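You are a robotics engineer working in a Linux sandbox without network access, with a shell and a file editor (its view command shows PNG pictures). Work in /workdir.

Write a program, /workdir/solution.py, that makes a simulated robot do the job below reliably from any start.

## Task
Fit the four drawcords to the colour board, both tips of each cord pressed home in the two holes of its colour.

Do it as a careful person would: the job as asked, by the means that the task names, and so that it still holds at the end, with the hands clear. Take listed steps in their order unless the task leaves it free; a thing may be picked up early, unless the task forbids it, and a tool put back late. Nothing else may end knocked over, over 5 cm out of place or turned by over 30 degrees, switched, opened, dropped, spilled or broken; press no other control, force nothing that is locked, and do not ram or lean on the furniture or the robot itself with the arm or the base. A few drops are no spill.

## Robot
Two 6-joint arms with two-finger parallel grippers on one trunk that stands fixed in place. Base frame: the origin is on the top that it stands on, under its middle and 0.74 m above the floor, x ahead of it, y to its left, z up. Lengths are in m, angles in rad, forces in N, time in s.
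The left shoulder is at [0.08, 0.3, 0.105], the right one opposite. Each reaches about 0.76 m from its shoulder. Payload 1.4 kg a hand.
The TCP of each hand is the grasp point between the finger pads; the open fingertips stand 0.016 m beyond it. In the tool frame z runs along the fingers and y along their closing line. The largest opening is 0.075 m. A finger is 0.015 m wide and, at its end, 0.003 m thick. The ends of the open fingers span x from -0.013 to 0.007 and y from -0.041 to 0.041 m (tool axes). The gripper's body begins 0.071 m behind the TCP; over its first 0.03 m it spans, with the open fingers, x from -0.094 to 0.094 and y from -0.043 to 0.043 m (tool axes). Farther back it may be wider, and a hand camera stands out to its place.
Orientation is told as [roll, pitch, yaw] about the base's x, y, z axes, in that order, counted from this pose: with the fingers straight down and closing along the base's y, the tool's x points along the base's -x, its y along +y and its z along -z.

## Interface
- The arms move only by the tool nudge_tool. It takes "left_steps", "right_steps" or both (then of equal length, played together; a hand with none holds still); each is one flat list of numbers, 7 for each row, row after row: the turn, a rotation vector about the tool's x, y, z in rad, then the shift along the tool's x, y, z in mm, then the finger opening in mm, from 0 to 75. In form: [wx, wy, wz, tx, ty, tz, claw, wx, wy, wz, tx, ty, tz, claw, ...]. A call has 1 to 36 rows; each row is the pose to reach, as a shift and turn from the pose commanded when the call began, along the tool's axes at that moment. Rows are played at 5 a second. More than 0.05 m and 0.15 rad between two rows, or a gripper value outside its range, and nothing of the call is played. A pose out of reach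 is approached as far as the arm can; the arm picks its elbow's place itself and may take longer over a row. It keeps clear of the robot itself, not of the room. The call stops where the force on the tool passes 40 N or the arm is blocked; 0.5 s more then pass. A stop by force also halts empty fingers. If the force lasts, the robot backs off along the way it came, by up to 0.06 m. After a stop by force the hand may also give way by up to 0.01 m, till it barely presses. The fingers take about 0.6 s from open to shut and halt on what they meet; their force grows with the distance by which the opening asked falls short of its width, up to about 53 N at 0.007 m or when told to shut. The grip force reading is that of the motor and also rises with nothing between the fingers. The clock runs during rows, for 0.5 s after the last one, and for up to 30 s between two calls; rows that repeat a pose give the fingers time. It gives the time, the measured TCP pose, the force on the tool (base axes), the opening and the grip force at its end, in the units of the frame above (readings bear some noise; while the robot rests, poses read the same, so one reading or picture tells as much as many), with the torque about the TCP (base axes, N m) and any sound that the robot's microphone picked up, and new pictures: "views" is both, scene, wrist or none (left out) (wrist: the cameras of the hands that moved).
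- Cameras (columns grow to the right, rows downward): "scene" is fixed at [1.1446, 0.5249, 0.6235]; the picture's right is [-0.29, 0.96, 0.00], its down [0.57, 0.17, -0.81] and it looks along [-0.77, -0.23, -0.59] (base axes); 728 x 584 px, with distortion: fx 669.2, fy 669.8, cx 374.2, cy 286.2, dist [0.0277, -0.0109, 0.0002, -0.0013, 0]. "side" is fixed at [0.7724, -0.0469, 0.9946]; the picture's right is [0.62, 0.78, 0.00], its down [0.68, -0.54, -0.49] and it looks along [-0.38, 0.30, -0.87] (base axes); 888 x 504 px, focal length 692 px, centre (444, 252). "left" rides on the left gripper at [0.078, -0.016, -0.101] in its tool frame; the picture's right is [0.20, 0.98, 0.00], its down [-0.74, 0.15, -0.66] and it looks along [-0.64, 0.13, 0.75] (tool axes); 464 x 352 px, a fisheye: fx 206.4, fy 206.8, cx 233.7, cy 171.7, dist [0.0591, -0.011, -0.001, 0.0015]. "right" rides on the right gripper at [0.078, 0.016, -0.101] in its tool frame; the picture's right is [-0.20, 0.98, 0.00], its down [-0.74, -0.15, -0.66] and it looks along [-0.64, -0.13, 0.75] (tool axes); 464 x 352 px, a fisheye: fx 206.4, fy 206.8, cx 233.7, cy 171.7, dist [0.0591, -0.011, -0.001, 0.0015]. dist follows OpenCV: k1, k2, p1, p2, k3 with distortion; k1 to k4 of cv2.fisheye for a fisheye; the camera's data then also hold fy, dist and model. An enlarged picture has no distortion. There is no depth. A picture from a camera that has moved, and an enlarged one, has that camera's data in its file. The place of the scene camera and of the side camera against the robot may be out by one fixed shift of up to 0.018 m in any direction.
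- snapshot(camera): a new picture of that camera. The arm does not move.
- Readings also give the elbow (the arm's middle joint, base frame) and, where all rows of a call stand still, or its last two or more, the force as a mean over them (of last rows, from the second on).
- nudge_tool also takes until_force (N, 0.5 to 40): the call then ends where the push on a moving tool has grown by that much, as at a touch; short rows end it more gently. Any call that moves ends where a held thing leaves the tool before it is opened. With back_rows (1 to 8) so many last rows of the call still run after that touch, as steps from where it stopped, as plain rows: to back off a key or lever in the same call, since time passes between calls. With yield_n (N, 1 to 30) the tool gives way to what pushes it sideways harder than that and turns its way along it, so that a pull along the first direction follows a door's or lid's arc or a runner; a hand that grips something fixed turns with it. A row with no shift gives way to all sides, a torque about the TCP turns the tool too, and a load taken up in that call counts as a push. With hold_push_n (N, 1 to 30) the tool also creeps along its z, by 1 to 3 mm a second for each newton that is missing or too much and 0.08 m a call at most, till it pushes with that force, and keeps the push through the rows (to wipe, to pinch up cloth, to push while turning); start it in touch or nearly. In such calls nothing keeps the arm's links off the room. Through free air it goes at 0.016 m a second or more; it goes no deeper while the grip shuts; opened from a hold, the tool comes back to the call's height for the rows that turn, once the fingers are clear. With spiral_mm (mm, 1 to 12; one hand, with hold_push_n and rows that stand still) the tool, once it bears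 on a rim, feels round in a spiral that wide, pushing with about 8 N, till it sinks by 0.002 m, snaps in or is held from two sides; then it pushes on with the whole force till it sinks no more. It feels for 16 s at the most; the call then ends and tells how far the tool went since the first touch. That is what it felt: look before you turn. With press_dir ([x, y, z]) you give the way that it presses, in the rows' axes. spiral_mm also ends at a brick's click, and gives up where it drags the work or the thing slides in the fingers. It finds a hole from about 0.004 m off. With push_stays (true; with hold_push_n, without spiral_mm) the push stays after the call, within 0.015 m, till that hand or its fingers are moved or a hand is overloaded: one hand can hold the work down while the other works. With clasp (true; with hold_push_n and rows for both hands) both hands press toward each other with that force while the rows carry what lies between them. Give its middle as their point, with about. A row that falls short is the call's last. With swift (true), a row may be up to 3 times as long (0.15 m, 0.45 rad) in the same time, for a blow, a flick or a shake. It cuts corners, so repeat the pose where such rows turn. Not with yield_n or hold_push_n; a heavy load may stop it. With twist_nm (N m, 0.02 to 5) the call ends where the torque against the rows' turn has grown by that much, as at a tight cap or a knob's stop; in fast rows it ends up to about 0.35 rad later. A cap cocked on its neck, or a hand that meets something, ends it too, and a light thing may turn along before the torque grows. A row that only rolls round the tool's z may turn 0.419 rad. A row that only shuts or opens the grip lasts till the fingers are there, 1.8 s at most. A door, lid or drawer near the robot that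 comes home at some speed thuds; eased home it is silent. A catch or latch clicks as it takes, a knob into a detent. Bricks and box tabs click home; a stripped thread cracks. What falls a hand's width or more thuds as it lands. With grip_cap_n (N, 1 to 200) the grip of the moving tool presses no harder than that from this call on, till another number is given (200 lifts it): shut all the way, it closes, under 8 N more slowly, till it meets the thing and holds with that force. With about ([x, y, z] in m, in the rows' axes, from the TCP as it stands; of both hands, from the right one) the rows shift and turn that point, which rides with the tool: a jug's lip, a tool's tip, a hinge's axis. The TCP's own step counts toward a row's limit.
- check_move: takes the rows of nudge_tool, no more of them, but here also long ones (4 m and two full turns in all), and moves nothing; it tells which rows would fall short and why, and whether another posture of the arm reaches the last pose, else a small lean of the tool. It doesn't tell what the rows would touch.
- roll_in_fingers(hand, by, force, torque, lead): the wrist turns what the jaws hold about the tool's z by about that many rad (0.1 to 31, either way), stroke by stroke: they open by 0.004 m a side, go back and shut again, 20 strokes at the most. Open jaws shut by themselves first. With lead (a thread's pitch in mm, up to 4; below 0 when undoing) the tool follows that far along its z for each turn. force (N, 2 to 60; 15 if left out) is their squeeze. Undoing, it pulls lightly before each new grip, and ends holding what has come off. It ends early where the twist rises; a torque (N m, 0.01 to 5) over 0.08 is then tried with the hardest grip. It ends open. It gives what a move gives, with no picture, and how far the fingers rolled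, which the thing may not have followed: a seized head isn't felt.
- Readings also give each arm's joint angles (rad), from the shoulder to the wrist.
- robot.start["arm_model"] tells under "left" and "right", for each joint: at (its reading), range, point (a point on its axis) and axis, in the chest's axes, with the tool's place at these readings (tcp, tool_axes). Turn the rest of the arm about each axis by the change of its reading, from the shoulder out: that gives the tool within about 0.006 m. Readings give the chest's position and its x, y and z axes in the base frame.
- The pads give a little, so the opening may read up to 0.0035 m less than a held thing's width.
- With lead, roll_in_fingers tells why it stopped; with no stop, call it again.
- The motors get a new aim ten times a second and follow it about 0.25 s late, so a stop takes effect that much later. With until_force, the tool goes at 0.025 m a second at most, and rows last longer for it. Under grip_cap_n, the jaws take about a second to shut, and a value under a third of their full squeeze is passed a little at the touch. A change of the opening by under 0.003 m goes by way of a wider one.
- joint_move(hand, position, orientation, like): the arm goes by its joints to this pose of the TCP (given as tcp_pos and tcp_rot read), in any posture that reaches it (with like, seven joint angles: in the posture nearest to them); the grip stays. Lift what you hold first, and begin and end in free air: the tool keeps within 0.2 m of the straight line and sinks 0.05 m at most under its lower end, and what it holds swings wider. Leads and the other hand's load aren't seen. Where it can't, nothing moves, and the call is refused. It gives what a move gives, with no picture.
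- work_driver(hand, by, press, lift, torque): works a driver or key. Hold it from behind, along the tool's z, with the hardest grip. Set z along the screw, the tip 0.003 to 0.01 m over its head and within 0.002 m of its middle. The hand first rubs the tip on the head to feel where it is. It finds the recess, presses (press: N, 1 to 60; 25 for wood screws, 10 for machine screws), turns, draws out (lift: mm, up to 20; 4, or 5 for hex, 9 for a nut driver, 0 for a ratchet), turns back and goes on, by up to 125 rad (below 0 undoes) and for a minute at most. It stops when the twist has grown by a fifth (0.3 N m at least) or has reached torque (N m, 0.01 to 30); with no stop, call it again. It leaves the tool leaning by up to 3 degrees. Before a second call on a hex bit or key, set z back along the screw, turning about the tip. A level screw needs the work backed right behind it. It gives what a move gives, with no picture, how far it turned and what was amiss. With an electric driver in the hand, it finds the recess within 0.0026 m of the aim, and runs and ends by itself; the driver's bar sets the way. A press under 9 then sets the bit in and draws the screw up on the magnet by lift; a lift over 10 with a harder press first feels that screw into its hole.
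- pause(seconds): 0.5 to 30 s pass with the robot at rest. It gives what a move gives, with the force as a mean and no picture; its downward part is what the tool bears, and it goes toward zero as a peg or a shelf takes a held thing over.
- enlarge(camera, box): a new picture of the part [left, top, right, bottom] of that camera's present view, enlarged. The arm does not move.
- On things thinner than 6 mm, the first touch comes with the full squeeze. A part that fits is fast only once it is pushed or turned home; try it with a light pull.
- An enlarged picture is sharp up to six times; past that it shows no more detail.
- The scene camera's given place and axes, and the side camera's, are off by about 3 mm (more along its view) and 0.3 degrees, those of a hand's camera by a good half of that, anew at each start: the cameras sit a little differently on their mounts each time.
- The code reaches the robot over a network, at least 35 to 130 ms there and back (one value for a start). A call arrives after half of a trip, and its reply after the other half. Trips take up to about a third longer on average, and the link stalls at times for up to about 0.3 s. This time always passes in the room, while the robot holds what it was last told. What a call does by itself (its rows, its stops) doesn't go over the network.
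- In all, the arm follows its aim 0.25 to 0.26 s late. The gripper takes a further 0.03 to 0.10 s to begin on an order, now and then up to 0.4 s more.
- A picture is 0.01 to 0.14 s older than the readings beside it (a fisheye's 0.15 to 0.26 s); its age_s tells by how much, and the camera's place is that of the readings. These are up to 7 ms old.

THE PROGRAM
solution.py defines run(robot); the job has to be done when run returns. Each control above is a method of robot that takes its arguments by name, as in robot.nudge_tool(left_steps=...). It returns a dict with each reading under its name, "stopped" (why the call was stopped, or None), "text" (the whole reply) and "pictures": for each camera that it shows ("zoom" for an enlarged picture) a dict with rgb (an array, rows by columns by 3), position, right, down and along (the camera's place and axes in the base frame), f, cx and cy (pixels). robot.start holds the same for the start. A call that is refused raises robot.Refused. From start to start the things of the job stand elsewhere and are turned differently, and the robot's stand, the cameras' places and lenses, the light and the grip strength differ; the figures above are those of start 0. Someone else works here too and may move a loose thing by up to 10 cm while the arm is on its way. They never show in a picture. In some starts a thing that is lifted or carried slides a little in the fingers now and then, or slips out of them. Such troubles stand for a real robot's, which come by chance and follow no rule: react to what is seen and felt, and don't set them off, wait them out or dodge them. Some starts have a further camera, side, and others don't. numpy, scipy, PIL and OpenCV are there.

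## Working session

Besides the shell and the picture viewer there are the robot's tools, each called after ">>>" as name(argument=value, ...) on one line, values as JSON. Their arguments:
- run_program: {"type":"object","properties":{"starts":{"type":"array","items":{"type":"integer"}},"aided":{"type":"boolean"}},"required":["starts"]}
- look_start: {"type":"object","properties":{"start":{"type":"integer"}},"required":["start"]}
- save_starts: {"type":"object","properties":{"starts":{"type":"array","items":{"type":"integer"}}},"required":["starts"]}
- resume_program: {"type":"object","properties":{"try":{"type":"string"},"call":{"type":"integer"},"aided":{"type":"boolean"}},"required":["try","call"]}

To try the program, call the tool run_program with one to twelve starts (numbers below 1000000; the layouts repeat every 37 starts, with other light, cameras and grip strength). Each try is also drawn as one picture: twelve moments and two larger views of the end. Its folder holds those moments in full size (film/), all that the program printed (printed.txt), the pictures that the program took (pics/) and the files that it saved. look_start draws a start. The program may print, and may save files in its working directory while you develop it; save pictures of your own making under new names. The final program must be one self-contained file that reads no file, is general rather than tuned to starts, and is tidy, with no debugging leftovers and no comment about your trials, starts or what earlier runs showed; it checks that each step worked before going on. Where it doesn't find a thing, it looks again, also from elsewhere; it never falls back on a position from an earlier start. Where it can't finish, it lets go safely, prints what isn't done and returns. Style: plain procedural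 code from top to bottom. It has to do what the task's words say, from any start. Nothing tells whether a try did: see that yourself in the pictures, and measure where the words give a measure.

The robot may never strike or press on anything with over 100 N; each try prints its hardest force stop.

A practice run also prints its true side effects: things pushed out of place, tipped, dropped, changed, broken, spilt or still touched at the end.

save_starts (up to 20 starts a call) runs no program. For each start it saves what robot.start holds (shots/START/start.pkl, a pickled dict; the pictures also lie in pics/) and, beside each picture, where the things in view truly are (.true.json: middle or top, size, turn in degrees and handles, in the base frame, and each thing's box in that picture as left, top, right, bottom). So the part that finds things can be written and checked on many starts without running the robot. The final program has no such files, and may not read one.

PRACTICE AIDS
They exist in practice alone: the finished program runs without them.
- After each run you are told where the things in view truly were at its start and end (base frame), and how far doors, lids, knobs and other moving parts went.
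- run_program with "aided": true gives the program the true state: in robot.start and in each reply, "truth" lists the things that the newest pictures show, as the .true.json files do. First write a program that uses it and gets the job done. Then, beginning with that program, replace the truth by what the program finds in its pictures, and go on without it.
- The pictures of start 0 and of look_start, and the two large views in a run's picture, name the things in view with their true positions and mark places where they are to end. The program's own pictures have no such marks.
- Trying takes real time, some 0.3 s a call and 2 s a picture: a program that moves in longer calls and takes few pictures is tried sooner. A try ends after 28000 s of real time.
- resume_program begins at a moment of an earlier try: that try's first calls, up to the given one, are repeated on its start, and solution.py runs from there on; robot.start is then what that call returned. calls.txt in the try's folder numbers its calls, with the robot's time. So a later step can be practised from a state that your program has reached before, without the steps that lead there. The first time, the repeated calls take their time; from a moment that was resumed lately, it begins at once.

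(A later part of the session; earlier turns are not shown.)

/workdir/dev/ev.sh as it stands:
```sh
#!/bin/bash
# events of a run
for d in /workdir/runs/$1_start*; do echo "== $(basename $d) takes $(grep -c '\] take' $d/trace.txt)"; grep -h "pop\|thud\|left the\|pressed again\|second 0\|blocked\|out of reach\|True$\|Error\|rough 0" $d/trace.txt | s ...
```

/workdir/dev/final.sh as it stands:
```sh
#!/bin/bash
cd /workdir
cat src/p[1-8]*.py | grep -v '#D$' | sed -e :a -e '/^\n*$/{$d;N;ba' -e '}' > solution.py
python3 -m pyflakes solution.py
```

View /workdir/viz/s1021b.png

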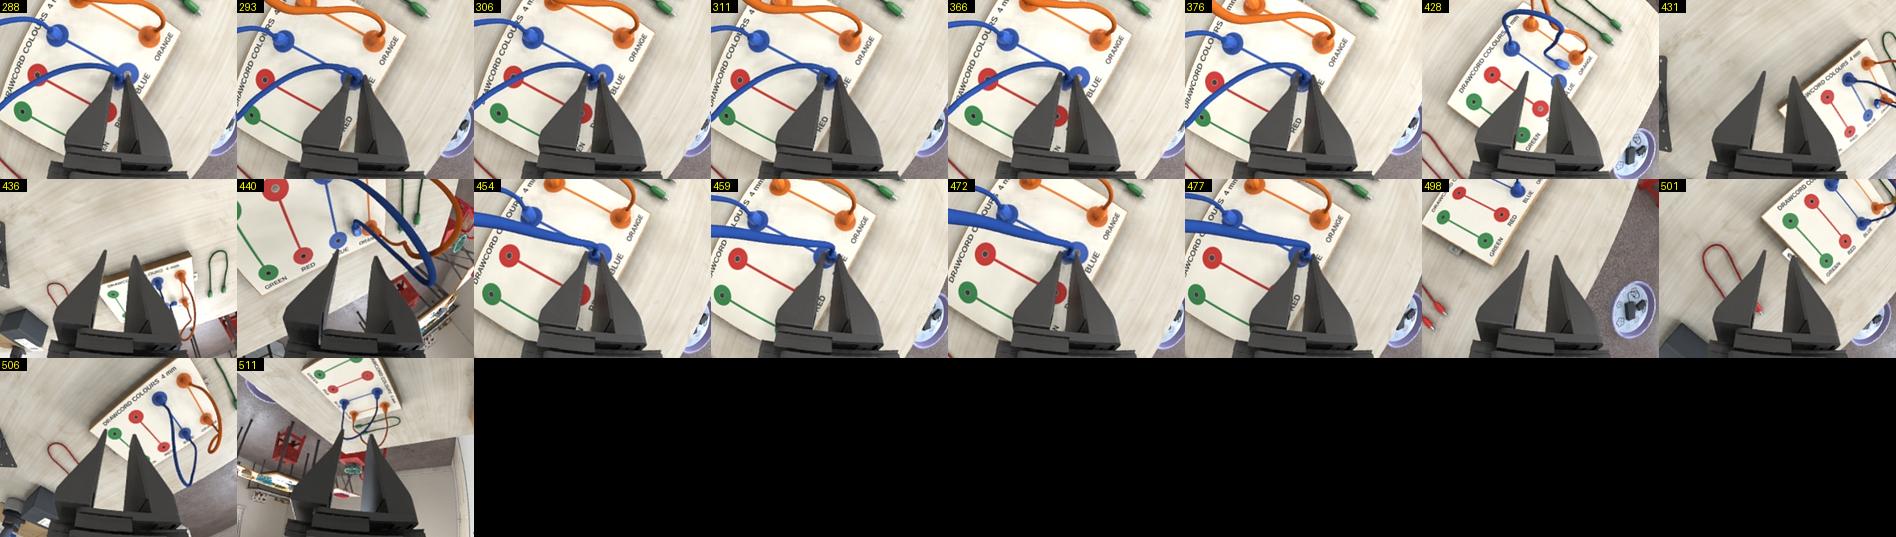

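>>> run_program(starts=[1010,1021,1003], aided=true)

```text
start 1010: the program ran to its end; ended at 907 s after 526 calls; force stops 0; side effects: none; picture: runs/042_start1010/film.png
truly, at the start (base frame, m): green drawcord middle [0.542, 0.471, 0.003]; green cord tip middle [0.611, 0.424, 0.006], turned 69.0 degrees; green cord tip middle [0.626, 0.463, 0.006], turned 69.0 degrees; red drawcord middle [0.286, 0.108, 0.003]; red cord tip middle [0.325, 0.032, 0.006], turned 42.0 degrees; red cord tip middle [0.363, 0.072, 0.006], turned 50.0 degrees; blue drawcord middle [0.546, 0.585, 0.003]; blue cord tip middle [0.594, 0.516, 0.006], turned 49.0 degrees; blue cord tip middle [0.621, 0.547, 0.006], turned 49.0 degrees; orange drawcord middle [0.373, 0.165, 0.003]; orange cord tip middle [0.447, 0.125, 0.006], turned 76.0 degrees; orange cord tip middle [0.456, 0.162, 0.006], turned 73.0 degrees; stock carton middle [0.272, 0.675, 0.06], turned 41.0 degrees; mailer right front ear middle [0.107, -0.21, 0.002], turned to -0.0 degrees (shut 90.0, open 0.0); mailer right inner wall middle [0.098, -0.1, 0.002], turned to 0.0 degrees (shut 90.0, open 0.0); mailer right wall top middle [0.076, -0.122, 0.002], turned to 0.0 degrees (shut 90.0, open 0.0)
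truly, at the end (base frame, m): green drawcord middle [0.403, 0.298, 0.089]; green cord tip middle [0.416, 0.256, 0.029], turned -33.0 degrees; green cord tip middle [0.352, 0.32, 0.029], turned 98.0 degrees; red drawcord middle [0.408, 0.321, 0.104]; red cord tip middle [0.387, 0.355, 0.029], turned 97.0 degrees; red cord tip middle [0.451, 0.292, 0.029], turned -9.0 degrees; blue drawcord middle [0.445, 0.355, 0.103]; blue cord tip middle [0.423, 0.39, 0.029], turned 109.0 degrees; blue cord tip middle [0.486, 0.327, 0.029], turned 21.0 degrees; orange drawcord middle [0.478, 0.395, 0.104]; orange cord tip middle [0.458, 0.426, 0.029], turned 105.0 degrees; orange cord tip middle [0.521, 0.363, 0.029], turned 30.0 degrees; mailer right front ear middle [0.107, -0.21, 0.002], turned to -0.0 degrees (shut 90.0, open 0.0); label middle [0.168, 0.023, 0.075], turned 45.0 degrees; label feeder middle [0.141, 0.05, 0.038], turned 45.0 degrees; mailer right inner wall middle [0.098, -0.1, 0.002], turned to 0.0 degrees (shut 90.0, open 0.0)
truly, parts that move: mailer right front ear turns from 90 (shut) to 0 (open) degrees: -0 at the start, -0 to -0 on the way, -0 at the end; mailer right inner wall turns from 90 (shut) to 0 (open) degrees: 0 at the start, 0 to 0 on the way, 0 at the end; mailer right wall top turns from 90 (shut) to 0 (open) degrees: 0 at the start, 0 to 0 on the way, 0 at the end; mailer front wall turns from 90 (shut) to 0 (open) degrees: 0 at the start, 0 to 0 on the way, 0 at the end
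FORCED fallback 3
FORCED fallback 2
FORCED fallback 1
FORCED fallback 0
Done: all four cords are fitted.
calls 526 pictures 193 cpu 75 no side [0, 1, 2, 3, 4, 5, 6, 7]

start 1021: the program ran to its end; ended at 1174 s after 785 calls; force stops 0; side effects: none; picture: runs/042_start1021/film.png
truly, at the start (base frame, m): green drawcord middle [0.56, 0.466, 0.003]; green cord tip middle [0.603, 0.394, 0.006], turned 45.0 degrees; green cord tip middle [0.633, 0.423, 0.006], turned 45.0 degrees; red drawcord middle [0.241, 0.23, 0.003]; red cord tip middle [0.26, 0.148, 0.006], turned 28.0 degrees; red cord tip middle [0.297, 0.168, 0.006], turned 28.0 degrees; blue drawcord middle [0.644, 0.534, 0.003]; blue cord tip middle [0.683, 0.46, 0.006], turned 42.0 degrees; blue cord tip middle [0.714, 0.488, 0.006], turned 42.0 degrees; orange drawcord middle [0.363, 0.179, 0.003]; orange cord tip middle [0.438, 0.141, 0.006], turned 78.0 degrees; orange cord tip middle [0.447, 0.182, 0.006], turned 78.0 degrees; stock carton middle [0.272, 0.675, 0.06], turned 41.0 degrees; mailer right front ear middle [0.107, -0.21, 0.002], turned to -0.0 degrees (shut 90.0, open 0.0); mailer right inner wall middle [0.098, -0.1, 0.002], turned to 0.0 degrees (shut 90.0, open 0.0); mailer right wall top middle [0.076, -0.122, 0.002], turned to 0.0 degrees (shut 90.0, open 0.0)
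truly, at the end (base frame, m): green drawcord middle [0.373, 0.319, 0.064]; green cord tip middle [0.352, 0.32, 0.029], turned 105.0 degrees; green cord tip middle [0.416, 0.257, 0.03], turned -40.0 degrees; red drawcord middle [0.411, 0.32, 0.061]; red cord tip middle [0.387, 0.355, 0.029], turned -143.0 degrees; red cord tip middle [0.451, 0.292, 0.029], turned -53.0 degrees; blue drawcord middle [0.456, 0.355, 0.103]; blue cord tip middle [0.423, 0.391, 0.029], turned 106.0 degrees; blue cord tip middle [0.487, 0.327, 0.029], turned 8.0 degrees; orange drawcord middle [0.481, 0.392, 0.104]; orange cord tip middle [0.458, 0.426, 0.029], turned 105.0 degrees; orange cord tip middle [0.521, 0.363, 0.029], turned 22.0 degrees; mailer right front ear middle [0.107, -0.21, 0.002], turned to -0.0 degrees (shut 90.0, open 0.0); label middle [0.168, 0.023, 0.075], turned 45.0 degrees; label feeder middle [0.141, 0.05, 0.038], turned 45.0 degrees; mailer right inner wall middle [0.098, -0.1, 0.002], turned to 0.0 degrees (shut 90.0, open 0.0)
truly, parts that move: mailer right front ear turns from 90 (shut) to 0 (open) degrees: -0 at the start, -0 to -0 on the way, -0 at the end; mailer right inner wall turns from 90 (shut) to 0 (open) degrees: 0 at the start, 0 to 0 on the way, 0 at the end; mailer right wall top turns from 90 (shut) to 0 (open) degrees: 0 at the start, 0 to 0 on the way, 0 at the end; mailer front wall turns from 90 (shut) to 0 (open) degrees: 0 at the start, 0 to 0 on the way, 0 at the end
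FORCED fallback 3
FORCED fallback 2
FORCED fallback 1
FORCED fallback 0
Done: all four cords are fitted.
calls 785 pictures 336 cpu 122 side [0, 1, 2, 3, 4, 5, 6, 7]

start 1003: the program ran to its end; ended at 1236 s after 841 calls; force stops 0; side effects: none; picture: runs/042_start1003/film.png
truly, at the start (base frame, m): green drawcord middle [0.587, 0.45, 0.003]; green cord tip middle [0.606, 0.368, 0.006], turned 25.0 degrees; green cord tip middle [0.637, 0.384, 0.006], turned 24.0 degrees; red drawcord middle [0.297, 0.125, 0.007]; red cord tip middle [0.309, 0.043, 0.006], turned 23.0 degrees; red cord tip middle [0.348, 0.06, 0.006], turned 23.0 degrees; blue drawcord middle [0.672, 0.501, 0.003]; blue cord tip middle [0.685, 0.421, 0.006], turned 27.0 degrees; blue cord tip middle [0.728, 0.435, 0.006], turned 27.0 degrees; orange drawcord middle [0.222, 0.194, 0.003]; orange cord tip middle [0.276, 0.13, 0.006], turned 55.0 degrees; orange cord tip middle [0.3, 0.164, 0.006], turned 55.0 degrees; stock carton middle [0.272, 0.675, 0.06], turned 41.0 degrees; mailer right front ear middle [0.107, -0.21, 0.002], turned to -0.0 degrees (shut 90.0, open 0.0); mailer right inner wall middle [0.098, -0.1, 0.002], turned to 0.0 degrees (shut 90.0, open 0.0); mailer right wall top middle [0.076, -0.122, 0.002], turned to 0.0 degrees (shut 90.0, open 0.0)
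truly, at the end (base frame, m): green drawcord middle [0.381, 0.293, 0.106]; green cord tip middle [0.352, 0.32, 0.029], turned 95.0 degrees; green cord tip middle [0.416, 0.256, 0.029], turned -10.0 degrees; red drawcord middle [0.438, 0.361, 0.068]; red cord tip middle [0.451, 0.292, 0.029], turned -75.0 degrees; red cord tip middle [0.387, 0.355, 0.029], turned 90.0 degrees; blue drawcord middle [0.453, 0.331, 0.08]; blue cord tip middle [0.423, 0.39, 0.029], turned 107.0 degrees; blue cord tip middle [0.487, 0.327, 0.029], turned -10.0 degrees; orange drawcord middle [0.489, 0.361, 0.066]; orange cord tip middle [0.458, 0.426, 0.029], turned 107.0 degrees; orange cord tip middle [0.522, 0.362, 0.029], turned 21.0 degrees; mailer right front ear middle [0.107, -0.21, 0.002], turned to -0.0 degrees (shut 90.0, open 0.0); label middle [0.168, 0.023, 0.075], turned 45.0 degrees; label feeder middle [0.141, 0.05, 0.038], turned 45.0 degrees; mailer right inner wall middle [0.098, -0.1, 0.002], turned to 0.0 degrees (shut 90.0, open 0.0)
truly, parts that move: mailer right front ear turns from 90 (shut) to 0 (open) degrees: -0 at the start, -0 to -0 on the way, -0 at the end; mailer right inner wall turns from 90 (shut) to 0 (open) degrees: 0 at the start, 0 to 0 on the way, 0 at the end; mailer right wall top turns from 90 (shut) to 0 (open) degrees: 0 at the start, 0 to 0 on the way, 0 at the end; mailer front wall turns from 90 (shut) to 0 (open) degrees: 0 at the start, 0 to 0 on the way, 0 at the end
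FORCED fallback 3
FORCED fallback 2
FORCED fallback 1
FORCED fallback 0
Done: all four cords are fitted.
calls 841 pictures 366 cpu 139 side [0, 1, 2, 3, 4, 5, 6, 7]
```

```bash
cd /workdir; bash dev/ev.sh 042; bash dev/final.sh 2>/dev/null; diff solution.py dev/final_038.py; cp solution.py dev/final_042.py; cp -r src src_042; grep -nE "truth|open\(|pickle|FORCED|#D|imwrite|\.save" solution.py; wc -l solution.py
```

```text
== 042_start1003 takes 16
   ! 150 181.2 row 1 the held thing left the tool
   ! 150 181.2 row 1 the held thing left the tool
   ! 150 181.2 row 1 the held thing left the tool
   ! 150 181.2 row 1 the held thing left the tool
   ! 155 185.7 row 2 the held thing left the tool
   ! 155 185.7 row 2 the held thing left the tool
   ! 155 185.7 row 2 the held thing left the tool
   ! 155 185.7 row 2 the held thing left the tool
   ! 155 185.7 row 2 the held thing left the tool
   ! 239 307.7 None ['heard: pop']
   ! 356 479.7 row 1 the held thing left the tool
   ! 356 479.7 row 1 the held thing left the tool
   ! 356 479.7 row 1 the held thing left the tool
   ! 356 479.7 row 1 the held thing left the tool
   ! 363 489.1 row 1 the held thing left the tool
   ! 363 489.1 row 1 the held thing left the tool
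   ! 363 489.1 row 1 the held thing left the tool
   ! 363 489.1 row 1 the held thing left the tool
   ! 363 489.1 row 1 the held thing left the tool
   ! 363 489.1 row 1 the held thing left the tool
   ! 363 489.1 row 1 the held thing left the tool
   ! 380 508.3 row 1 the held thing left the tool
   ! 380 508.3 row 1 the held thing left the tool
   ! 380 508.3 row 1 the held thing left the tool
   ! 380 508.3 row 1 the held thing left the tool
   ! 380 508.3 row 1 the held thing left the tool
   ! 380 508.3 row 1 the held thing left the tool
   ! 380 508.3 row 1 the held thing left the tool
   ! 380 508.3 row 1 the held thing left the tool
   ! 380 508.3 row 1 the held thing left the tool
   ! 380 508.3 row 1 the held thing left the tool
   ! 380 508.3 row 1 the held thing left the tool
   ! 380 508.3 row 1 the held thing left the tool
   ! 380 508.3 row 1 the held thing left the tool
   ! 380 508.3 row 1 the held thing left the tool
   ! 380 508.3 row 1 the held thing left the tool
   ! 380 508.3 row 1 the held thing left the tool
   ! 380 508.3 row 1 the held thing left the tool
   ! 399 531.8 row 1 the held thing left the tool
   ! 399 531.8 row 1 the held thing left the tool
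   ! 399 531.8 row 1 the held thing left the tool
   ! 399 531.8 row 1 the held thing left the tool
   ! 399 531.8 row 1 the held thing left the tool
   ! 399 531.8 row 1 the held thing left the tool
   ! 399 531.8 row 1 the held thing left the tool
   ! 399 531.8 row 1 the held thing left the tool
   ! 399 531.8 row 1 the held thing left the tool
   ! 399 531.8 row 1 the held thing left the tool
   ! 399 531.8 row 1 the held thing left the tool
   ! 399 531.8 row 1 the held thing left the tool
   ! 399 531.8 row 1 the held thing left the tool
   ! 399 531.8 row 1 the held thing left the tool
   ! 399 531.8 row 1 the held thing left the tool
   ! 399 531.8 row 1 the held thing left the tool
   ! 399 531.8 row 1 the held thing left the tool
   ! 399 531.8 row 1 the held thing left the tool
   ! 399 531.8 row 1 the held thing left the tool
   ! 402 534.9 row 1 the held thing left the tool
   ! 402 534.9 row 1 the held thing left the tool
   ! 402 534.9 row 1 the held thing left the tool
   ! 464 622.0 None ['heard: pop']
   ! 636 889.0 None ['heard: pop']
   ! 767 1104.0 None ['heard: pop']
== 042_start1010 takes 12
   ! 76 125.6 None ['heard: pop']
   ! 201 332.7 None ['heard: pop']
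   ! 327 544.7 None ['heard: pop']
   ! 451 763.9 None ['heard: pop']
== 042_start1021 takes 17
   ! 100 135.4 None ['heard: pop']
   ! 265 377.3 None ['heard: pop']
   ! 429 617.4 None ['heard: pop']
   ! 506 740.5 None ['heard: pop']
   ! 704 1039.9 None ['heard: pop']
1767c1767
<                 held = pull_out(holes[0] ^ 1, 120 * DEG)
---
>                 held = pull_out(holes[0] ^ 1, 65 * DEG)
1842 solution.py
```

>>> run_program(starts=[1022,1023,1024,1025,1026,1027,1028,1029,1030,1031,1032,1033])

```text
start 1022: the program ran to its end; ended at 894 s after 614 calls; force stops 0; side effects: none; picture: runs/043_start1022/film.png
truly, at the start (base frame, m): green drawcord middle [0.55, 0.449, 0.003]; green cord tip middle [0.582, 0.372, 0.006], turned 36.0 degrees; green cord tip middle [0.616, 0.397, 0.006], turned 36.0 degrees; red drawcord middle [0.385, 0.139, 0.003]; red cord tip middle [0.449, 0.085, 0.006], turned 65.0 degrees; red cord tip middle [0.467, 0.123, 0.006], turned 65.0 degrees; blue drawcord middle [0.633, 0.557, 0.003]; blue cord tip middle [0.676, 0.485, 0.006], turned 45.0 degrees; blue cord tip middle [0.705, 0.515, 0.006], turned 45.0 degrees; orange drawcord middle [0.428, 0.205, 0.003]; orange cord tip middle [0.487, 0.192, 0.006], turned 57.0 degrees; orange cord tip middle [0.51, 0.227, 0.006], turned 57.0 degrees; stock carton middle [0.272, 0.675, 0.06], turned 41.0 degrees; mailer right front ear middle [0.107, -0.21, 0.002], turned to -0.0 degrees (shut 90.0, open 0.0); mailer right inner wall middle [0.098, -0.1, 0.002], turned to 0.0 degrees (shut 90.0, open 0.0); mailer right wall top middle [0.076, -0.122, 0.002], turned to 0.0 degrees (shut 90.0, open 0.0)
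truly, at the end (base frame, m): green drawcord middle [0.369, 0.268, 0.095]; green cord tip middle [0.416, 0.256, 0.029], turned 74.0 degrees; green cord tip middle [0.352, 0.32, 0.029], turned -24.0 degrees; red drawcord middle [0.418, 0.314, 0.096]; red cord tip middle [0.451, 0.292, 0.029], turned 94.0 degrees; red cord tip middle [0.388, 0.355, 0.029], turned -25.0 degrees; blue drawcord middle [0.453, 0.343, 0.086]; blue cord tip middle [0.487, 0.327, 0.029], turned 106.0 degrees; blue cord tip middle [0.423, 0.39, 0.029], turned -15.0 degrees; orange drawcord middle [0.488, 0.429, 0.051]; orange cord tip middle [0.458, 0.426, 0.029], turned 120.0 degrees; orange cord tip middle [0.521, 0.363, 0.029], turned -31.0 degrees; mailer right front ear middle [0.107, -0.21, 0.002], turned to -0.0 degrees (shut 90.0, open 0.0); label middle [0.168, 0.023, 0.075], turned 45.0 degrees; mailer right inner wall middle [0.098, -0.1, 0.002], turned to 0.0 degrees (shut 90.0, open 0.0); label feeder middle [0.141, 0.05, 0.038], turned 45.0 degrees
truly, parts that move: mailer right front ear turns from 90 (shut) to 0 (open) degrees: -0 at the start, -0 to -0 on the way, -0 at the end; mailer right inner wall turns from 90 (shut) to 0 (open) degrees: 0 at the start, 0 to 0 on the way, 0 at the end; mailer right wall top turns from 90 (shut) to 0 (open) degrees: 0 at the start, 0 to 0 on the way, 0 at the end; mailer front wall turns from 90 (shut) to 0 (open) degrees: 0 at the start, 0 to 0 on the way, 0 at the end
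Done: all four cords are fitted.

start 1023: the program ran to its end; ended at 1226 s after 774 calls; force stops 0; side effects: none; picture: runs/043_start1023/film.png
truly, at the start (base frame, m): green drawcord middle [0.592, 0.375, 0.003]; green cord tip middle [0.651, 0.313, 0.006], turned 66.0 degrees; green cord tip middle [0.669, 0.351, 0.006], turned 66.0 degrees; red drawcord middle [0.171, 0.203, 0.003]; red cord tip middle [0.237, 0.147, 0.006], turned 62.0 degrees; red cord tip middle [0.25, 0.188, 0.006], turned 63.0 degrees; blue drawcord middle [0.672, 0.393, 0.003]; blue cord tip middle [0.702, 0.313, 0.006], turned 43.0 degrees; blue cord tip middle [0.733, 0.341, 0.006], turned 43.0 degrees; orange drawcord middle [0.266, 0.191, 0.003]; orange cord tip middle [0.329, 0.135, 0.006], turned 64.0 degrees; orange cord tip middle [0.348, 0.173, 0.006], turned 64.0 degrees; mailer right front ear middle [0.107, -0.21, 0.002], turned to -0.0 degrees (shut 90.0, open 0.0); label middle [0.168, 0.023, 0.075], turned 45.0 degrees; label feeder middle [0.141, 0.05, 0.038], turned 45.0 degrees; mailer right inner wall middle [0.098, -0.1, 0.002], turned to 0.0 degrees (shut 90.0, open 0.0)
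truly, at the end (base frame, m): green drawcord middle [0.369, 0.274, 0.094]; green cord tip middle [0.416, 0.256, 0.029], turned 63.0 degrees; green cord tip middle [0.352, 0.32, 0.029], turned -26.0 degrees; red drawcord middle [0.416, 0.312, 0.095]; red cord tip middle [0.451, 0.292, 0.029], turned 81.0 degrees; red cord tip middle [0.388, 0.355, 0.029], turned -24.0 degrees; blue drawcord middle [0.474, 0.38, 0.101]; blue cord tip middle [0.423, 0.39, 0.029], turned -20.0 degrees; blue cord tip middle [0.487, 0.327, 0.029], turned -25.0 degrees; orange drawcord middle [0.483, 0.373, 0.079]; orange cord tip middle [0.522, 0.362, 0.029], turned -21.0 degrees; orange cord tip middle [0.458, 0.426, 0.029], turned -164.0 degrees; mailer right front ear middle [0.107, -0.21, 0.002], turned to -0.0 degrees (shut 90.0, open 0.0); label middle [0.168, 0.023, 0.075], turned 45.0 degrees; label feeder middle [0.141, 0.05, 0.038], turned 45.0 degrees; mailer right inner wall middle [0.098, -0.1, 0.002], turned to 0.0 degrees (shut 90.0, open 0.0)
truly, parts that move: mailer right front ear turns from 90 (shut) to 0 (open) degrees: -0 at the start, -0 to -0 on the way, -0 at the end; mailer right inner wall turns from 90 (shut) to 0 (open) degrees: 0 at the start, 0 to 0 on the way, 0 at the end; mailer right wall top turns from 90 (shut) to 0 (open) degrees: 0 at the start, 0 to 0 on the way, 0 at the end; mailer front wall turns from 90 (shut) to 0 (open) degrees: 0 at the start, 0 to 0 on the way, 0 at the end
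Done: all four cords are fitted.

start 1024: the program ran to its end; ended at 988 s after 682 calls; force stops 0; side effects: none; picture: runs/043_start1024/film.png
truly, at the start (base frame, m): green drawcord middle [0.567, 0.334, 0.003]; green cord tip middle [0.546, 0.257, 0.006], turned 43.0 degrees; green cord tip middle [0.577, 0.285, 0.006], turned 43.0 degrees; red drawcord middle [0.368, 0.122, 0.003]; red cord tip middle [0.434, 0.07, 0.006], turned 67.0 degrees; red cord tip middle [0.45, 0.109, 0.006], turned 67.0 degrees; blue drawcord middle [0.552, 0.603, 0.003]; blue cord tip middle [0.583, 0.525, 0.006], turned 36.0 degrees; blue cord tip middle [0.617, 0.55, 0.006], turned 36.0 degrees; orange drawcord middle [0.427, 0.199, 0.003]; orange cord tip middle [0.48, 0.162, 0.006], turned 40.0 degrees; orange cord tip middle [0.512, 0.19, 0.006], turned 41.0 degrees; mailer right front ear middle [0.107, -0.21, 0.002], turned to -0.0 degrees (shut 90.0, open 0.0); label middle [0.168, 0.023, 0.075], turned 45.0 degrees; label feeder middle [0.141, 0.05, 0.038], turned 45.0 degrees; mailer right inner wall middle [0.098, -0.1, 0.002], turned to 0.0 degrees (shut 90.0, open 0.0)
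truly, at the end (base frame, m): green drawcord middle [0.368, 0.264, 0.068]; green cord tip middle [0.352, 0.32, 0.03], turned -25.0 degrees; green cord tip middle [0.416, 0.256, 0.029], turned 103.0 degrees; red drawcord middle [0.418, 0.308, 0.086]; red cord tip middle [0.451, 0.292, 0.03], turned 93.0 degrees; red cord tip middle [0.387, 0.355, 0.029], turned -25.0 degrees; blue drawcord middle [0.457, 0.351, 0.094]; blue cord tip middle [0.487, 0.327, 0.029], turned 114.0 degrees; blue cord tip middle [0.423, 0.39, 0.029], turned -15.0 degrees; orange drawcord middle [0.494, 0.423, 0.092]; orange cord tip middle [0.458, 0.426, 0.029], turned -9.0 degrees; orange cord tip middle [0.522, 0.362, 0.029], turned 167.0 degrees; mailer right front ear middle [0.107, -0.21, 0.002], turned to -0.0 degrees (shut 90.0, open 0.0); label middle [0.168, 0.023, 0.075], turned 45.0 degrees; label feeder middle [0.141, 0.05, 0.038], turned 45.0 degrees; mailer right inner wall middle [0.098, -0.1, 0.002], turned to 0.0 degrees (shut 90.0, open 0.0)
truly, parts that move: mailer right front ear turns from 90 (shut) to 0 (open) degrees: -0 at the start, -0 to -0 on the way, -0 at the end; mailer right inner wall turns from 90 (shut) to 0 (open) degrees: 0 at the start, 0 to 0 on the way, 0 at the end; mailer right wall top turns from 90 (shut) to 0 (open) degrees: 0 at the start, 0 to 0 on the way, 0 at the end; mailer front wall turns from 90 (shut) to 0 (open) degrees: 0 at the start, 0 to 0 on the way, 0 at the end
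Done: all four cords are fitted.

start 1025: the program ran to its end; ended at 807 s after 528 calls; force stops 0; side effects: none; picture: runs/043_start1025/film.png
truly, at the start (base frame, m): green drawcord middle [0.525, 0.49, 0.003]; green cord tip middle [0.581, 0.428, 0.006], turned 57.0 degrees; green cord tip middle [0.604, 0.464, 0.006], turned 57.0 degrees; red drawcord middle [0.307, 0.079, 0.003]; red cord tip middle [0.346, 0.005, 0.006], turned 42.0 degrees; red cord tip middle [0.377, 0.033, 0.006], turned 42.0 degrees; blue drawcord middle [0.647, 0.421, 0.003]; blue cord tip middle [0.69, 0.346, 0.006], turned 69.0 degrees; blue cord tip middle [0.705, 0.385, 0.006], turned 69.0 degrees; orange drawcord middle [0.319, 0.251, 0.003]; orange cord tip middle [0.318, 0.168, 0.006], turned 13.0 degrees; orange cord tip middle [0.359, 0.177, 0.006], turned 13.0 degrees; mailer right front ear middle [0.107, -0.21, 0.002], turned to -0.0 degrees (shut 90.0, open 0.0); label middle [0.168, 0.023, 0.075], turned 45.0 degrees; label feeder middle [0.141, 0.05, 0.038], turned 45.0 degrees; mailer right inner wall middle [0.098, -0.1, 0.002], turned to 0.0 degrees (shut 90.0, open 0.0)
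truly, at the end (base frame, m): green drawcord middle [0.37, 0.269, 0.096]; green cord tip middle [0.415, 0.256, 0.029], turned 87.0 degrees; green cord tip middle [0.352, 0.32, 0.029], turned -30.0 degrees; red drawcord middle [0.403, 0.326, 0.102]; red cord tip middle [0.387, 0.355, 0.029], turned -25.0 degrees; red cord tip middle [0.451, 0.292, 0.029], turned 102.0 degrees; blue drawcord middle [0.447, 0.353, 0.076]; blue cord tip middle [0.487, 0.327, 0.029], turned 70.0 degrees; blue cord tip middle [0.423, 0.391, 0.029], turned -20.0 degrees; orange drawcord middle [0.491, 0.411, 0.105]; orange cord tip middle [0.458, 0.426, 0.029], turned -15.0 degrees; orange cord tip middle [0.522, 0.362, 0.029], turned -20.0 degrees; mailer right front ear middle [0.107, -0.21, 0.002], turned to -0.0 degrees (shut 90.0, open 0.0); label middle [0.168, 0.023, 0.075], turned 45.0 degrees; label feeder middle [0.141, 0.05, 0.038], turned 45.0 degrees; mailer right inner wall middle [0.098, -0.1, 0.002], turned to 0.0 degrees (shut 90.0, open 0.0)
truly, parts that move: mailer right front ear turns from 90 (shut) to 0 (open) degrees: -0 at the start, -0 to -0 on the way, -0 at the end; mailer right inner wall turns from 90 (shut) to 0 (open) degrees: 0 at the start, 0 to 0 on the way, 0 at the end; mailer right wall top turns from 90 (shut) to 0 (open) degrees: 0 at the start, 0 to 0 on the way, 0 at the end; mailer front wall turns from 90 (shut) to 0 (open) degrees: 0 at the start, 0 to 0 on the way, 0 at the end
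Done: all four cords are fitted.

start 1026: the program ran to its end; ended at 948 s after 598 calls; force stops 0; side effects: none; picture: runs/043_start1026/film.png
truly, at the start (base frame, m): green drawcord middle [0.54, 0.381, 0.023]; green cord tip middle [0.595, 0.331, 0.006], turned 55.0 degrees; green cord tip middle [0.619, 0.366, 0.006], turned 55.0 degrees; red drawcord middle [0.302, 0.119, 0.003]; red cord tip middle [0.3, 0.035, 0.006], turned 14.0 degrees; red cord tip middle [0.341, 0.045, 0.006], turned 14.0 degrees; blue drawcord middle [0.61, 0.422, 0.003]; blue cord tip middle [0.681, 0.378, 0.006], turned 73.0 degrees; blue cord tip middle [0.694, 0.418, 0.006], turned 73.0 degrees; orange drawcord middle [0.305, 0.173, 0.004]; orange cord tip middle [0.351, 0.105, 0.006], turned 50.0 degrees; orange cord tip middle [0.379, 0.133, 0.006], turned 49.0 degrees; stock carton middle [0.272, 0.676, 0.06], turned 41.0 degrees; mailer right front ear middle [0.107, -0.21, 0.002], turned to -0.0 degrees (shut 90.0, open 0.0); mailer right inner wall middle [0.098, -0.1, 0.002], turned to 0.0 degrees (shut 90.0, open 0.0); mailer right wall top middle [0.076, -0.122, 0.002], turned to 0.0 degrees (shut 90.0, open 0.0)
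truly, at the end (base frame, m): green drawcord middle [0.357, 0.279, 0.087]; green cord tip middle [0.416, 0.256, 0.029], turned -124.0 degrees; green cord tip middle [0.352, 0.32, 0.029], turned 131.0 degrees; red drawcord middle [0.412, 0.304, 0.072]; red cord tip middle [0.451, 0.292, 0.029], turned 141.0 degrees; red cord tip middle [0.387, 0.355, 0.029], turned -25.0 degrees; blue drawcord middle [0.453, 0.37, 0.107]; blue cord tip middle [0.423, 0.391, 0.029], turned -16.0 degrees; blue cord tip middle [0.487, 0.327, 0.029], turned 176.0 degrees; orange drawcord middle [0.48, 0.36, 0.059]; orange cord tip middle [0.522, 0.362, 0.029], turned -25.0 degrees; orange cord tip middle [0.458, 0.425, 0.029], turned -125.0 degrees; mailer right front ear middle [0.107, -0.21, 0.002], turned to -0.0 degrees (shut 90.0, open 0.0); label middle [0.168, 0.023, 0.075], turned 45.0 degrees; label feeder middle [0.141, 0.05, 0.038], turned 45.0 degrees; mailer right inner wall middle [0.098, -0.1, 0.002], turned to 0.0 degrees (shut 90.0, open 0.0)
truly, parts that move: mailer right front ear turns from 90 (shut) to 0 (open) degrees: -0 at the start, -0 to -0 on the way, -0 at the end; mailer right inner wall turns from 90 (shut) to 0 (open) degrees: 0 at the start, 0 to 0 on the way, 0 at the end; mailer right wall top turns from 90 (shut) to 0 (open) degrees: 0 at the start, 0 to 0 on the way, 0 at the end; mailer front wall turns from 90 (shut) to 0 (open) degrees: 0 at the start, 0 to 0 on the way, 0 at the end
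Done: all four cords are fitted.

start 1027: the program ran to its end; ended at 2391 s after 1378 calls; force stops 0; side effects: none; picture: runs/043_start1027/film.png
truly, at the start (base frame, m): green drawcord middle [0.617, 0.361, 0.003]; green cord tip middle [0.665, 0.293, 0.006], turned 49.0 degrees; green cord tip middle [0.692, 0.324, 0.006], turned 49.0 degrees; red drawcord middle [0.236, 0.196, 0.003]; red cord tip middle [0.223, 0.113, 0.006], turned 6.0 degrees; red cord tip middle [0.265, 0.117, 0.006], turned 6.0 degrees; blue drawcord middle [0.725, 0.461, 0.003]; blue cord tip middle [0.732, 0.378, 0.006], turned 19.0 degrees; blue cord tip middle [0.772, 0.391, 0.006], turned 19.0 degrees; orange drawcord middle [0.314, 0.265, 0.003]; orange cord tip middle [0.333, 0.183, 0.006], turned 28.0 degrees; orange cord tip middle [0.37, 0.203, 0.006], turned 28.0 degrees; mailer right front ear middle [0.107, -0.21, 0.002], turned to -0.0 degrees (shut 90.0, open 0.0); label middle [0.168, 0.023, 0.075], turned 45.0 degrees; label feeder middle [0.141, 0.05, 0.038], turned 45.0 degrees; mailer right inner wall middle [0.098, -0.1, 0.002], turned to 0.0 degrees (shut 90.0, open 0.0)
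truly, at the end (base frame, m): green drawcord middle [0.4, 0.304, 0.087]; green cord tip middle [0.416, 0.256, 0.029], turned 112.0 degrees; green cord tip middle [0.352, 0.319, 0.029], turned -159.0 degrees; red drawcord middle [0.422, 0.329, 0.099]; red cord tip middle [0.451, 0.291, 0.029], turned -42.0 degrees; red cord tip middle [0.388, 0.355, 0.029], turned -26.0 degrees; blue drawcord middle [0.452, 0.35, 0.066]; blue cord tip middle [0.487, 0.327, 0.029], turned -23.0 degrees; blue cord tip middle [0.422, 0.391, 0.03], turned 107.0 degrees; orange drawcord middle [0.488, 0.382, 0.09]; orange cord tip middle [0.522, 0.362, 0.029], turned 107.0 degrees; orange cord tip middle [0.458, 0.426, 0.029], turned -10.0 degrees; mailer right front ear middle [0.107, -0.21, 0.002], turned to -0.0 degrees (shut 90.0, open 0.0); label middle [0.168, 0.023, 0.075], turned 45.0 degrees; label feeder middle [0.141, 0.05, 0.038], turned 45.0 degrees; mailer right inner wall middle [0.098, -0.1, 0.002], turned to 0.0 degrees (shut 90.0, open 0.0)
truly, parts that move: mailer right front ear turns from 90 (shut) to 0 (open) degrees: -0 at the start, -0 to -0 on the way, -0 at the end; mailer right inner wall turns from 90 (shut) to 0 (open) degrees: 0 at the start, 0 to 0 on the way, 0 at the end; mailer right wall top turns from 90 (shut) to 0 (open) degrees: 0 at the start, 0 to 0 on the way, 0 at the end; mailer front wall turns from 90 (shut) to 0 (open) degrees: 0 at the start, 0 to 0 on the way, 0 at the end
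Done: all four cords are fitted.

start 1028: the program ran to its end; ended at 834 s after 519 calls; force stops 0; side effects: none; picture: runs/043_start1028/film.png
truly, at the start (base frame, m): green drawcord middle [0.575, 0.343, 0.003]; green cord tip middle [0.573, 0.261, 0.006], turned 52.0 degrees; green cord tip middle [0.599, 0.294, 0.006], turned 53.0 degrees; red drawcord middle [0.32, 0.082, 0.003]; red cord tip middle [0.389, 0.036, 0.006], turned 71.0 degrees; red cord tip middle [0.403, 0.076, 0.006], turned 71.0 degrees; blue drawcord middle [0.614, 0.566, 0.003]; blue cord tip middle [0.611, 0.483, 0.006], turned 12.0 degrees; blue cord tip middle [0.652, 0.492, 0.006], turned 12.0 degrees; orange drawcord middle [0.416, 0.191, 0.003]; orange cord tip middle [0.462, 0.13, 0.006], turned 37.0 degrees; orange cord tip middle [0.496, 0.155, 0.006], turned 37.0 degrees; mailer right front ear middle [0.107, -0.21, 0.002], turned to -0.0 degrees (shut 90.0, open 0.0); label middle [0.168, 0.023, 0.075], turned 45.0 degrees; label feeder middle [0.141, 0.05, 0.038], turned 45.0 degrees; mailer right inner wall middle [0.098, -0.1, 0.002], turned to 0.0 degrees (shut 90.0, open 0.0)
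truly, at the end (base frame, m): green drawcord middle [0.365, 0.263, 0.075]; green cord tip middle [0.352, 0.32, 0.029], turned -22.0 degrees; green cord tip middle [0.416, 0.256, 0.029], turned 140.0 degrees; red drawcord middle [0.418, 0.335, 0.105]; red cord tip middle [0.388, 0.355, 0.029], turned -25.0 degrees; red cord tip middle [0.451, 0.291, 0.029], turned 150.0 degrees; blue drawcord middle [0.44, 0.362, 0.104]; blue cord tip middle [0.423, 0.391, 0.029], turned -20.0 degrees; blue cord tip middle [0.486, 0.327, 0.029], turned 111.0 degrees; orange drawcord middle [0.484, 0.389, 0.074]; orange cord tip middle [0.459, 0.426, 0.03], turned -127.0 degrees; orange cord tip middle [0.522, 0.362, 0.029], turned -20.0 degrees; mailer right front ear middle [0.107, -0.21, 0.002], turned to -0.0 degrees (shut 90.0, open 0.0); label middle [0.168, 0.023, 0.075], turned 45.0 degrees; label feeder middle [0.141, 0.05, 0.038], turned 45.0 degrees; mailer right inner wall middle [0.098, -0.1, 0.002], turned to 0.0 degrees (shut 90.0, open 0.0)
truly, parts that move: mailer right front ear turns from 90 (shut) to 0 (open) degrees: -0 at the start, -0 to -0 on the way, -0 at the end; mailer right inner wall turns from 90 (shut) to 0 (open) degrees: 0 at the start, 0 to 0 on the way, 0 at the end; mailer right wall top turns from 90 (shut) to 0 (open) degrees: 0 at the start, 0 to 0 on the way, 0 at the end; mailer front wall turns from 90 (shut) to 0 (open) degrees: 0 at the start, 0 to 0 on the way, 0 at the end
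Done: all four cords are fitted.

start 1029: the simulator could not run this start; take another

start 1030: the program ran to its end; ended at 844 s after 556 calls; force stops 0; side effects: none; picture: runs/043_start1030/film.png
truly, at the start (base frame, m): green drawcord middle [0.511, 0.464, 0.003]; green cord tip middle [0.58, 0.413, 0.006], turned 75.0 degrees; green cord tip middle [0.592, 0.454, 0.006], turned 75.0 degrees; red drawcord middle [0.185, 0.178, 0.003]; red cord tip middle [0.215, 0.1, 0.006], turned 36.0 degrees; red cord tip middle [0.249, 0.125, 0.006], turned 36.0 degrees; blue drawcord middle [0.513, 0.551, 0.003]; blue cord tip middle [0.59, 0.518, 0.006], turned 81.0 degrees; blue cord tip middle [0.597, 0.559, 0.006], turned 81.0 degrees; orange drawcord middle [0.432, 0.202, 0.003]; orange cord tip middle [0.472, 0.17, 0.006], turned 21.0 degrees; orange cord tip middle [0.511, 0.185, 0.006], turned 22.0 degrees; stock carton middle [0.272, 0.675, 0.06], turned 41.0 degrees; mailer right front ear middle [0.107, -0.21, 0.002], turned to -0.0 degrees (shut 90.0, open 0.0); mailer right inner wall middle [0.098, -0.1, 0.002], turned to 0.0 degrees (shut 90.0, open 0.0); mailer right wall top middle [0.076, -0.122, 0.002], turned to 0.0 degrees (shut 90.0, open 0.0)
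truly, at the end (base frame, m): green drawcord middle [0.369, 0.274, 0.093]; green cord tip middle [0.416, 0.256, 0.029], turned 62.0 degrees; green cord tip middle [0.352, 0.32, 0.029], turned -25.0 degrees; red drawcord middle [0.402, 0.313, 0.095]; red cord tip middle [0.451, 0.292, 0.029], turned -80.0 degrees; red cord tip middle [0.387, 0.355, 0.029], turned 152.0 degrees; blue drawcord middle [0.442, 0.363, 0.104]; blue cord tip middle [0.423, 0.391, 0.029], turned -14.0 degrees; blue cord tip middle [0.487, 0.327, 0.029], turned 119.0 degrees; orange drawcord middle [0.521, 0.407, 0.079]; orange cord tip middle [0.522, 0.362, 0.029], turned -159.0 degrees; orange cord tip middle [0.458, 0.426, 0.029], turned -8.0 degrees; mailer right front ear middle [0.107, -0.21, 0.002], turned to -0.0 degrees (shut 90.0, open 0.0); label middle [0.168, 0.023, 0.075], turned 45.0 degrees; label feeder middle [0.141, 0.05, 0.038], turned 45.0 degrees; mailer right inner wall middle [0.098, -0.1, 0.002], turned to 0.0 degrees (shut 90.0, open 0.0)
truly, parts that move: mailer right front ear turns from 90 (shut) to 0 (open) degrees: -0 at the start, -0 to -0 on the way, -0 at the end; mailer right inner wall turns from 90 (shut) to 0 (open) degrees: 0 at the start, 0 to 0 on the way, 0 at the end; mailer right wall top turns from 90 (shut) to 0 (open) degrees: 0 at the start, 0 to 0 on the way, 0 at the end; mailer front wall turns from 90 (shut) to 0 (open) degrees: 0 at the start, 0 to 0 on the way, 0 at the end
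Done: all four cords are fitted.

start 1031: the program ran to its end; ended at 1040 s after 741 calls; force stops 0; side effects: none; picture: runs/043_start1031/film.png
truly, at the start (base frame, m): green drawcord middle [0.481, 0.531, 0.003]; green cord tip middle [0.526, 0.461, 0.006], turned 47.0 degrees; green cord tip middle [0.555, 0.492, 0.006], turned 47.0 degrees; red drawcord middle [0.198, 0.203, 0.003]; red cord tip middle [0.26, 0.147, 0.006], turned 63.0 degrees; red cord tip middle [0.279, 0.185, 0.006], turned 63.0 degrees; blue drawcord middle [0.667, 0.469, 0.003]; blue cord tip middle [0.701, 0.392, 0.006], turned 38.0 degrees; blue cord tip middle [0.734, 0.418, 0.006], turned 38.0 degrees; orange drawcord middle [0.382, 0.176, 0.003]; orange cord tip middle [0.454, 0.134, 0.006], turned 75.0 degrees; orange cord tip middle [0.465, 0.175, 0.006], turned 75.0 degrees; stock carton middle [0.272, 0.675, 0.06], turned 41.0 degrees; mailer right front ear middle [0.107, -0.21, 0.002], turned to -0.0 degrees (shut 90.0, open 0.0); mailer right inner wall middle [0.098, -0.1, 0.002], turned to 0.0 degrees (shut 90.0, open 0.0); mailer right wall top middle [0.076, -0.122, 0.002], turned to 0.0 degrees (shut 90.0, open 0.0)
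truly, at the end (base frame, m): green drawcord middle [0.408, 0.32, 0.084]; green cord tip middle [0.416, 0.256, 0.029], turned -175.0 degrees; green cord tip middle [0.352, 0.32, 0.029], turned 110.0 degrees; red drawcord middle [0.414, 0.333, 0.105]; red cord tip middle [0.387, 0.355, 0.029], turned -25.0 degrees; red cord tip middle [0.451, 0.291, 0.029], turned 114.0 degrees; blue drawcord middle [0.445, 0.355, 0.107]; blue cord tip middle [0.423, 0.39, 0.029], turned -21.0 degrees; blue cord tip middle [0.487, 0.327, 0.029], turned -66.0 degrees; orange drawcord middle [0.489, 0.381, 0.082]; orange cord tip middle [0.522, 0.363, 0.03], turned 119.0 degrees; orange cord tip middle [0.458, 0.426, 0.029], turned -10.0 degrees; mailer right front ear middle [0.107, -0.21, 0.002], turned to -0.0 degrees (shut 90.0, open 0.0); label middle [0.168, 0.023, 0.075], turned 45.0 degrees; label feeder middle [0.141, 0.05, 0.038], turned 45.0 degrees; mailer right inner wall middle [0.098, -0.1, 0.002], turned to 0.0 degrees (shut 90.0, open 0.0)
truly, parts that move: mailer right front ear turns from 90 (shut) to 0 (open) degrees: -0 at the start, -0 to -0 on the way, -0 at the end; mailer right inner wall turns from 90 (shut) to 0 (open) degrees: 0 at the start, 0 to 0 on the way, 0 at the end; mailer right wall top turns from 90 (shut) to 0 (open) degrees: 0 at the start, 0 to 0 on the way, 0 at the end; mailer front wall turns from 90 (shut) to 0 (open) degrees: 0 at the start, 0 to 0 on the way, 0 at the end
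Done: all four cords are fitted.

start 1032: the program ran to its end; ended at 740 s after 498 calls; force stops 0; side effects: none; picture: runs/043_start1032/film.png
truly, at the start (base frame, m): green drawcord middle [0.58, 0.373, 0.003]; green cord tip middle [0.619, 0.295, 0.006], turned 51.0 degrees; green cord tip middle [0.645, 0.328, 0.006], turned 51.0 degrees; red drawcord middle [0.184, 0.167, 0.003]; red cord tip middle [0.244, 0.109, 0.006], turned 61.0 degrees; red cord tip middle [0.264, 0.145, 0.006], turned 61.0 degrees; blue drawcord middle [0.564, 0.516, 0.003]; blue cord tip middle [0.636, 0.473, 0.006], turned 73.0 degrees; blue cord tip middle [0.648, 0.513, 0.006], turned 73.0 degrees; orange drawcord middle [0.341, 0.114, 0.003]; orange cord tip middle [0.413, 0.071, 0.006], turned 75.0 degrees; orange cord tip middle [0.424, 0.112, 0.006], turned 75.0 degrees; stock carton middle [0.272, 0.675, 0.06], turned 41.0 degrees; mailer right front ear middle [0.107, -0.21, 0.002], turned to -0.0 degrees (shut 90.0, open 0.0); mailer right inner wall middle [0.098, -0.1, 0.002], turned to 0.0 degrees (shut 90.0, open 0.0); mailer right wall top middle [0.076, -0.122, 0.002], turned to 0.0 degrees (shut 90.0, open 0.0)
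truly, at the end (base frame, m): green drawcord middle [0.389, 0.297, 0.098]; green cord tip middle [0.416, 0.256, 0.029], turned -65.0 degrees; green cord tip middle [0.352, 0.32, 0.029], turned -25.0 degrees; red drawcord middle [0.42, 0.328, 0.099]; red cord tip middle [0.451, 0.291, 0.029], turned -51.0 degrees; red cord tip middle [0.387, 0.355, 0.029], turned -24.0 degrees; blue drawcord middle [0.438, 0.36, 0.102]; blue cord tip middle [0.423, 0.391, 0.029], turned -15.0 degrees; blue cord tip middle [0.487, 0.327, 0.029], turned 111.0 degrees; orange drawcord middle [0.487, 0.411, 0.106]; orange cord tip middle [0.458, 0.426, 0.03], turned -10.0 degrees; orange cord tip middle [0.521, 0.363, 0.029], turned 15.0 degrees; mailer right front ear middle [0.107, -0.21, 0.002], turned to -0.0 degrees (shut 90.0, open 0.0); label middle [0.168, 0.023, 0.075], turned 45.0 degrees; label feeder middle [0.141, 0.05, 0.038], turned 45.0 degrees; mailer right inner wall middle [0.098, -0.1, 0.002], turned to 0.0 degrees (shut 90.0, open 0.0)
truly, parts that move: mailer right front ear turns from 90 (shut) to 0 (open) degrees: -0 at the start, -0 to -0 on the way, -0 at the end; mailer right inner wall turns from 90 (shut) to 0 (open) degrees: 0 at the start, 0 to 0 on the way, 0 at the end; mailer right wall top turns from 90 (shut) to 0 (open) degrees: 0 at the start, 0 to 0 on the way, 0 at the end; mailer front wall turns from 90 (shut) to 0 (open) degrees: 0 at the start, 0 to 0 on the way, 0 at the end
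Done: all four cords are fitted.

start 1033: the program ran to its end; ended at 789 s after 532 calls; force stops 0; side effects: none; picture: runs/043_start1033/film.png
truly, at the start (base frame, m): green drawcord middle [0.563, 0.413, 0.003]; green cord tip middle [0.614, 0.342, 0.006], turned 63.0 degrees; green cord tip middle [0.632, 0.38, 0.006], turned 63.0 degrees; red drawcord middle [0.364, 0.127, 0.003]; red cord tip middle [0.384, 0.059, 0.006], turned 9.0 degrees; red cord tip middle [0.426, 0.065, 0.006], turned 9.0 degrees; blue drawcord middle [0.676, 0.444, 0.003]; blue cord tip middle [0.723, 0.375, 0.006], turned 49.0 degrees; blue cord tip middle [0.751, 0.407, 0.006], turned 49.0 degrees; orange drawcord middle [0.329, 0.254, 0.003]; orange cord tip middle [0.347, 0.181, 0.006], turned 13.0 degrees; orange cord tip middle [0.388, 0.189, 0.006], turned 12.0 degrees; mailer right front ear middle [0.107, -0.21, 0.002], turned to -0.0 degrees (shut 90.0, open 0.0); label middle [0.168, 0.023, 0.075], turned 45.0 degrees; label feeder middle [0.141, 0.05, 0.038], turned 45.0 degrees; mailer right inner wall middle [0.098, -0.1, 0.002], turned to 0.0 degrees (shut 90.0, open 0.0)
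truly, at the end (base frame, m): green drawcord middle [0.365, 0.275, 0.09]; green cord tip middle [0.415, 0.256, 0.029], turned 61.0 degrees; green cord tip middle [0.352, 0.32, 0.029], turned -25.0 degrees; red drawcord middle [0.419, 0.336, 0.102]; red cord tip middle [0.387, 0.355, 0.029], turned -25.0 degrees; red cord tip middle [0.451, 0.292, 0.029], turned 114.0 degrees; blue drawcord middle [0.451, 0.343, 0.087]; blue cord tip middle [0.487, 0.327, 0.029], turned 105.0 degrees; blue cord tip middle [0.423, 0.39, 0.029], turned -15.0 degrees; orange drawcord middle [0.482, 0.388, 0.088]; orange cord tip middle [0.458, 0.426, 0.029], turned -130.0 degrees; orange cord tip middle [0.522, 0.363, 0.029], turned -16.0 degrees; mailer right front ear middle [0.107, -0.21, 0.002], turned to -0.0 degrees (shut 90.0, open 0.0); label middle [0.168, 0.023, 0.075], turned 45.0 degrees; label feeder middle [0.141, 0.05, 0.038], turned 45.0 degrees; mailer right inner wall middle [0.098, -0.1, 0.002], turned to 0.0 degrees (shut 90.0, open 0.0)
truly, parts that move: mailer right front ear turns from 90 (shut) to 0 (open) degrees: -0 at the start, -0 to -0 on the way, -0 at the end; mailer right inner wall turns from 90 (shut) to 0 (open) degrees: 0 at the start, 0 to 0 on the way, 0 at the end; mailer right wall top turns from 90 (shut) to 0 (open) degrees: 0 at the start, 0 to 0 on the way, 0 at the end; mailer front wall turns from 90 (shut) to 0 (open) degrees: 0 at the start, 0 to 0 on the way, 0 at the end
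Done: all four cords are fitted.
```

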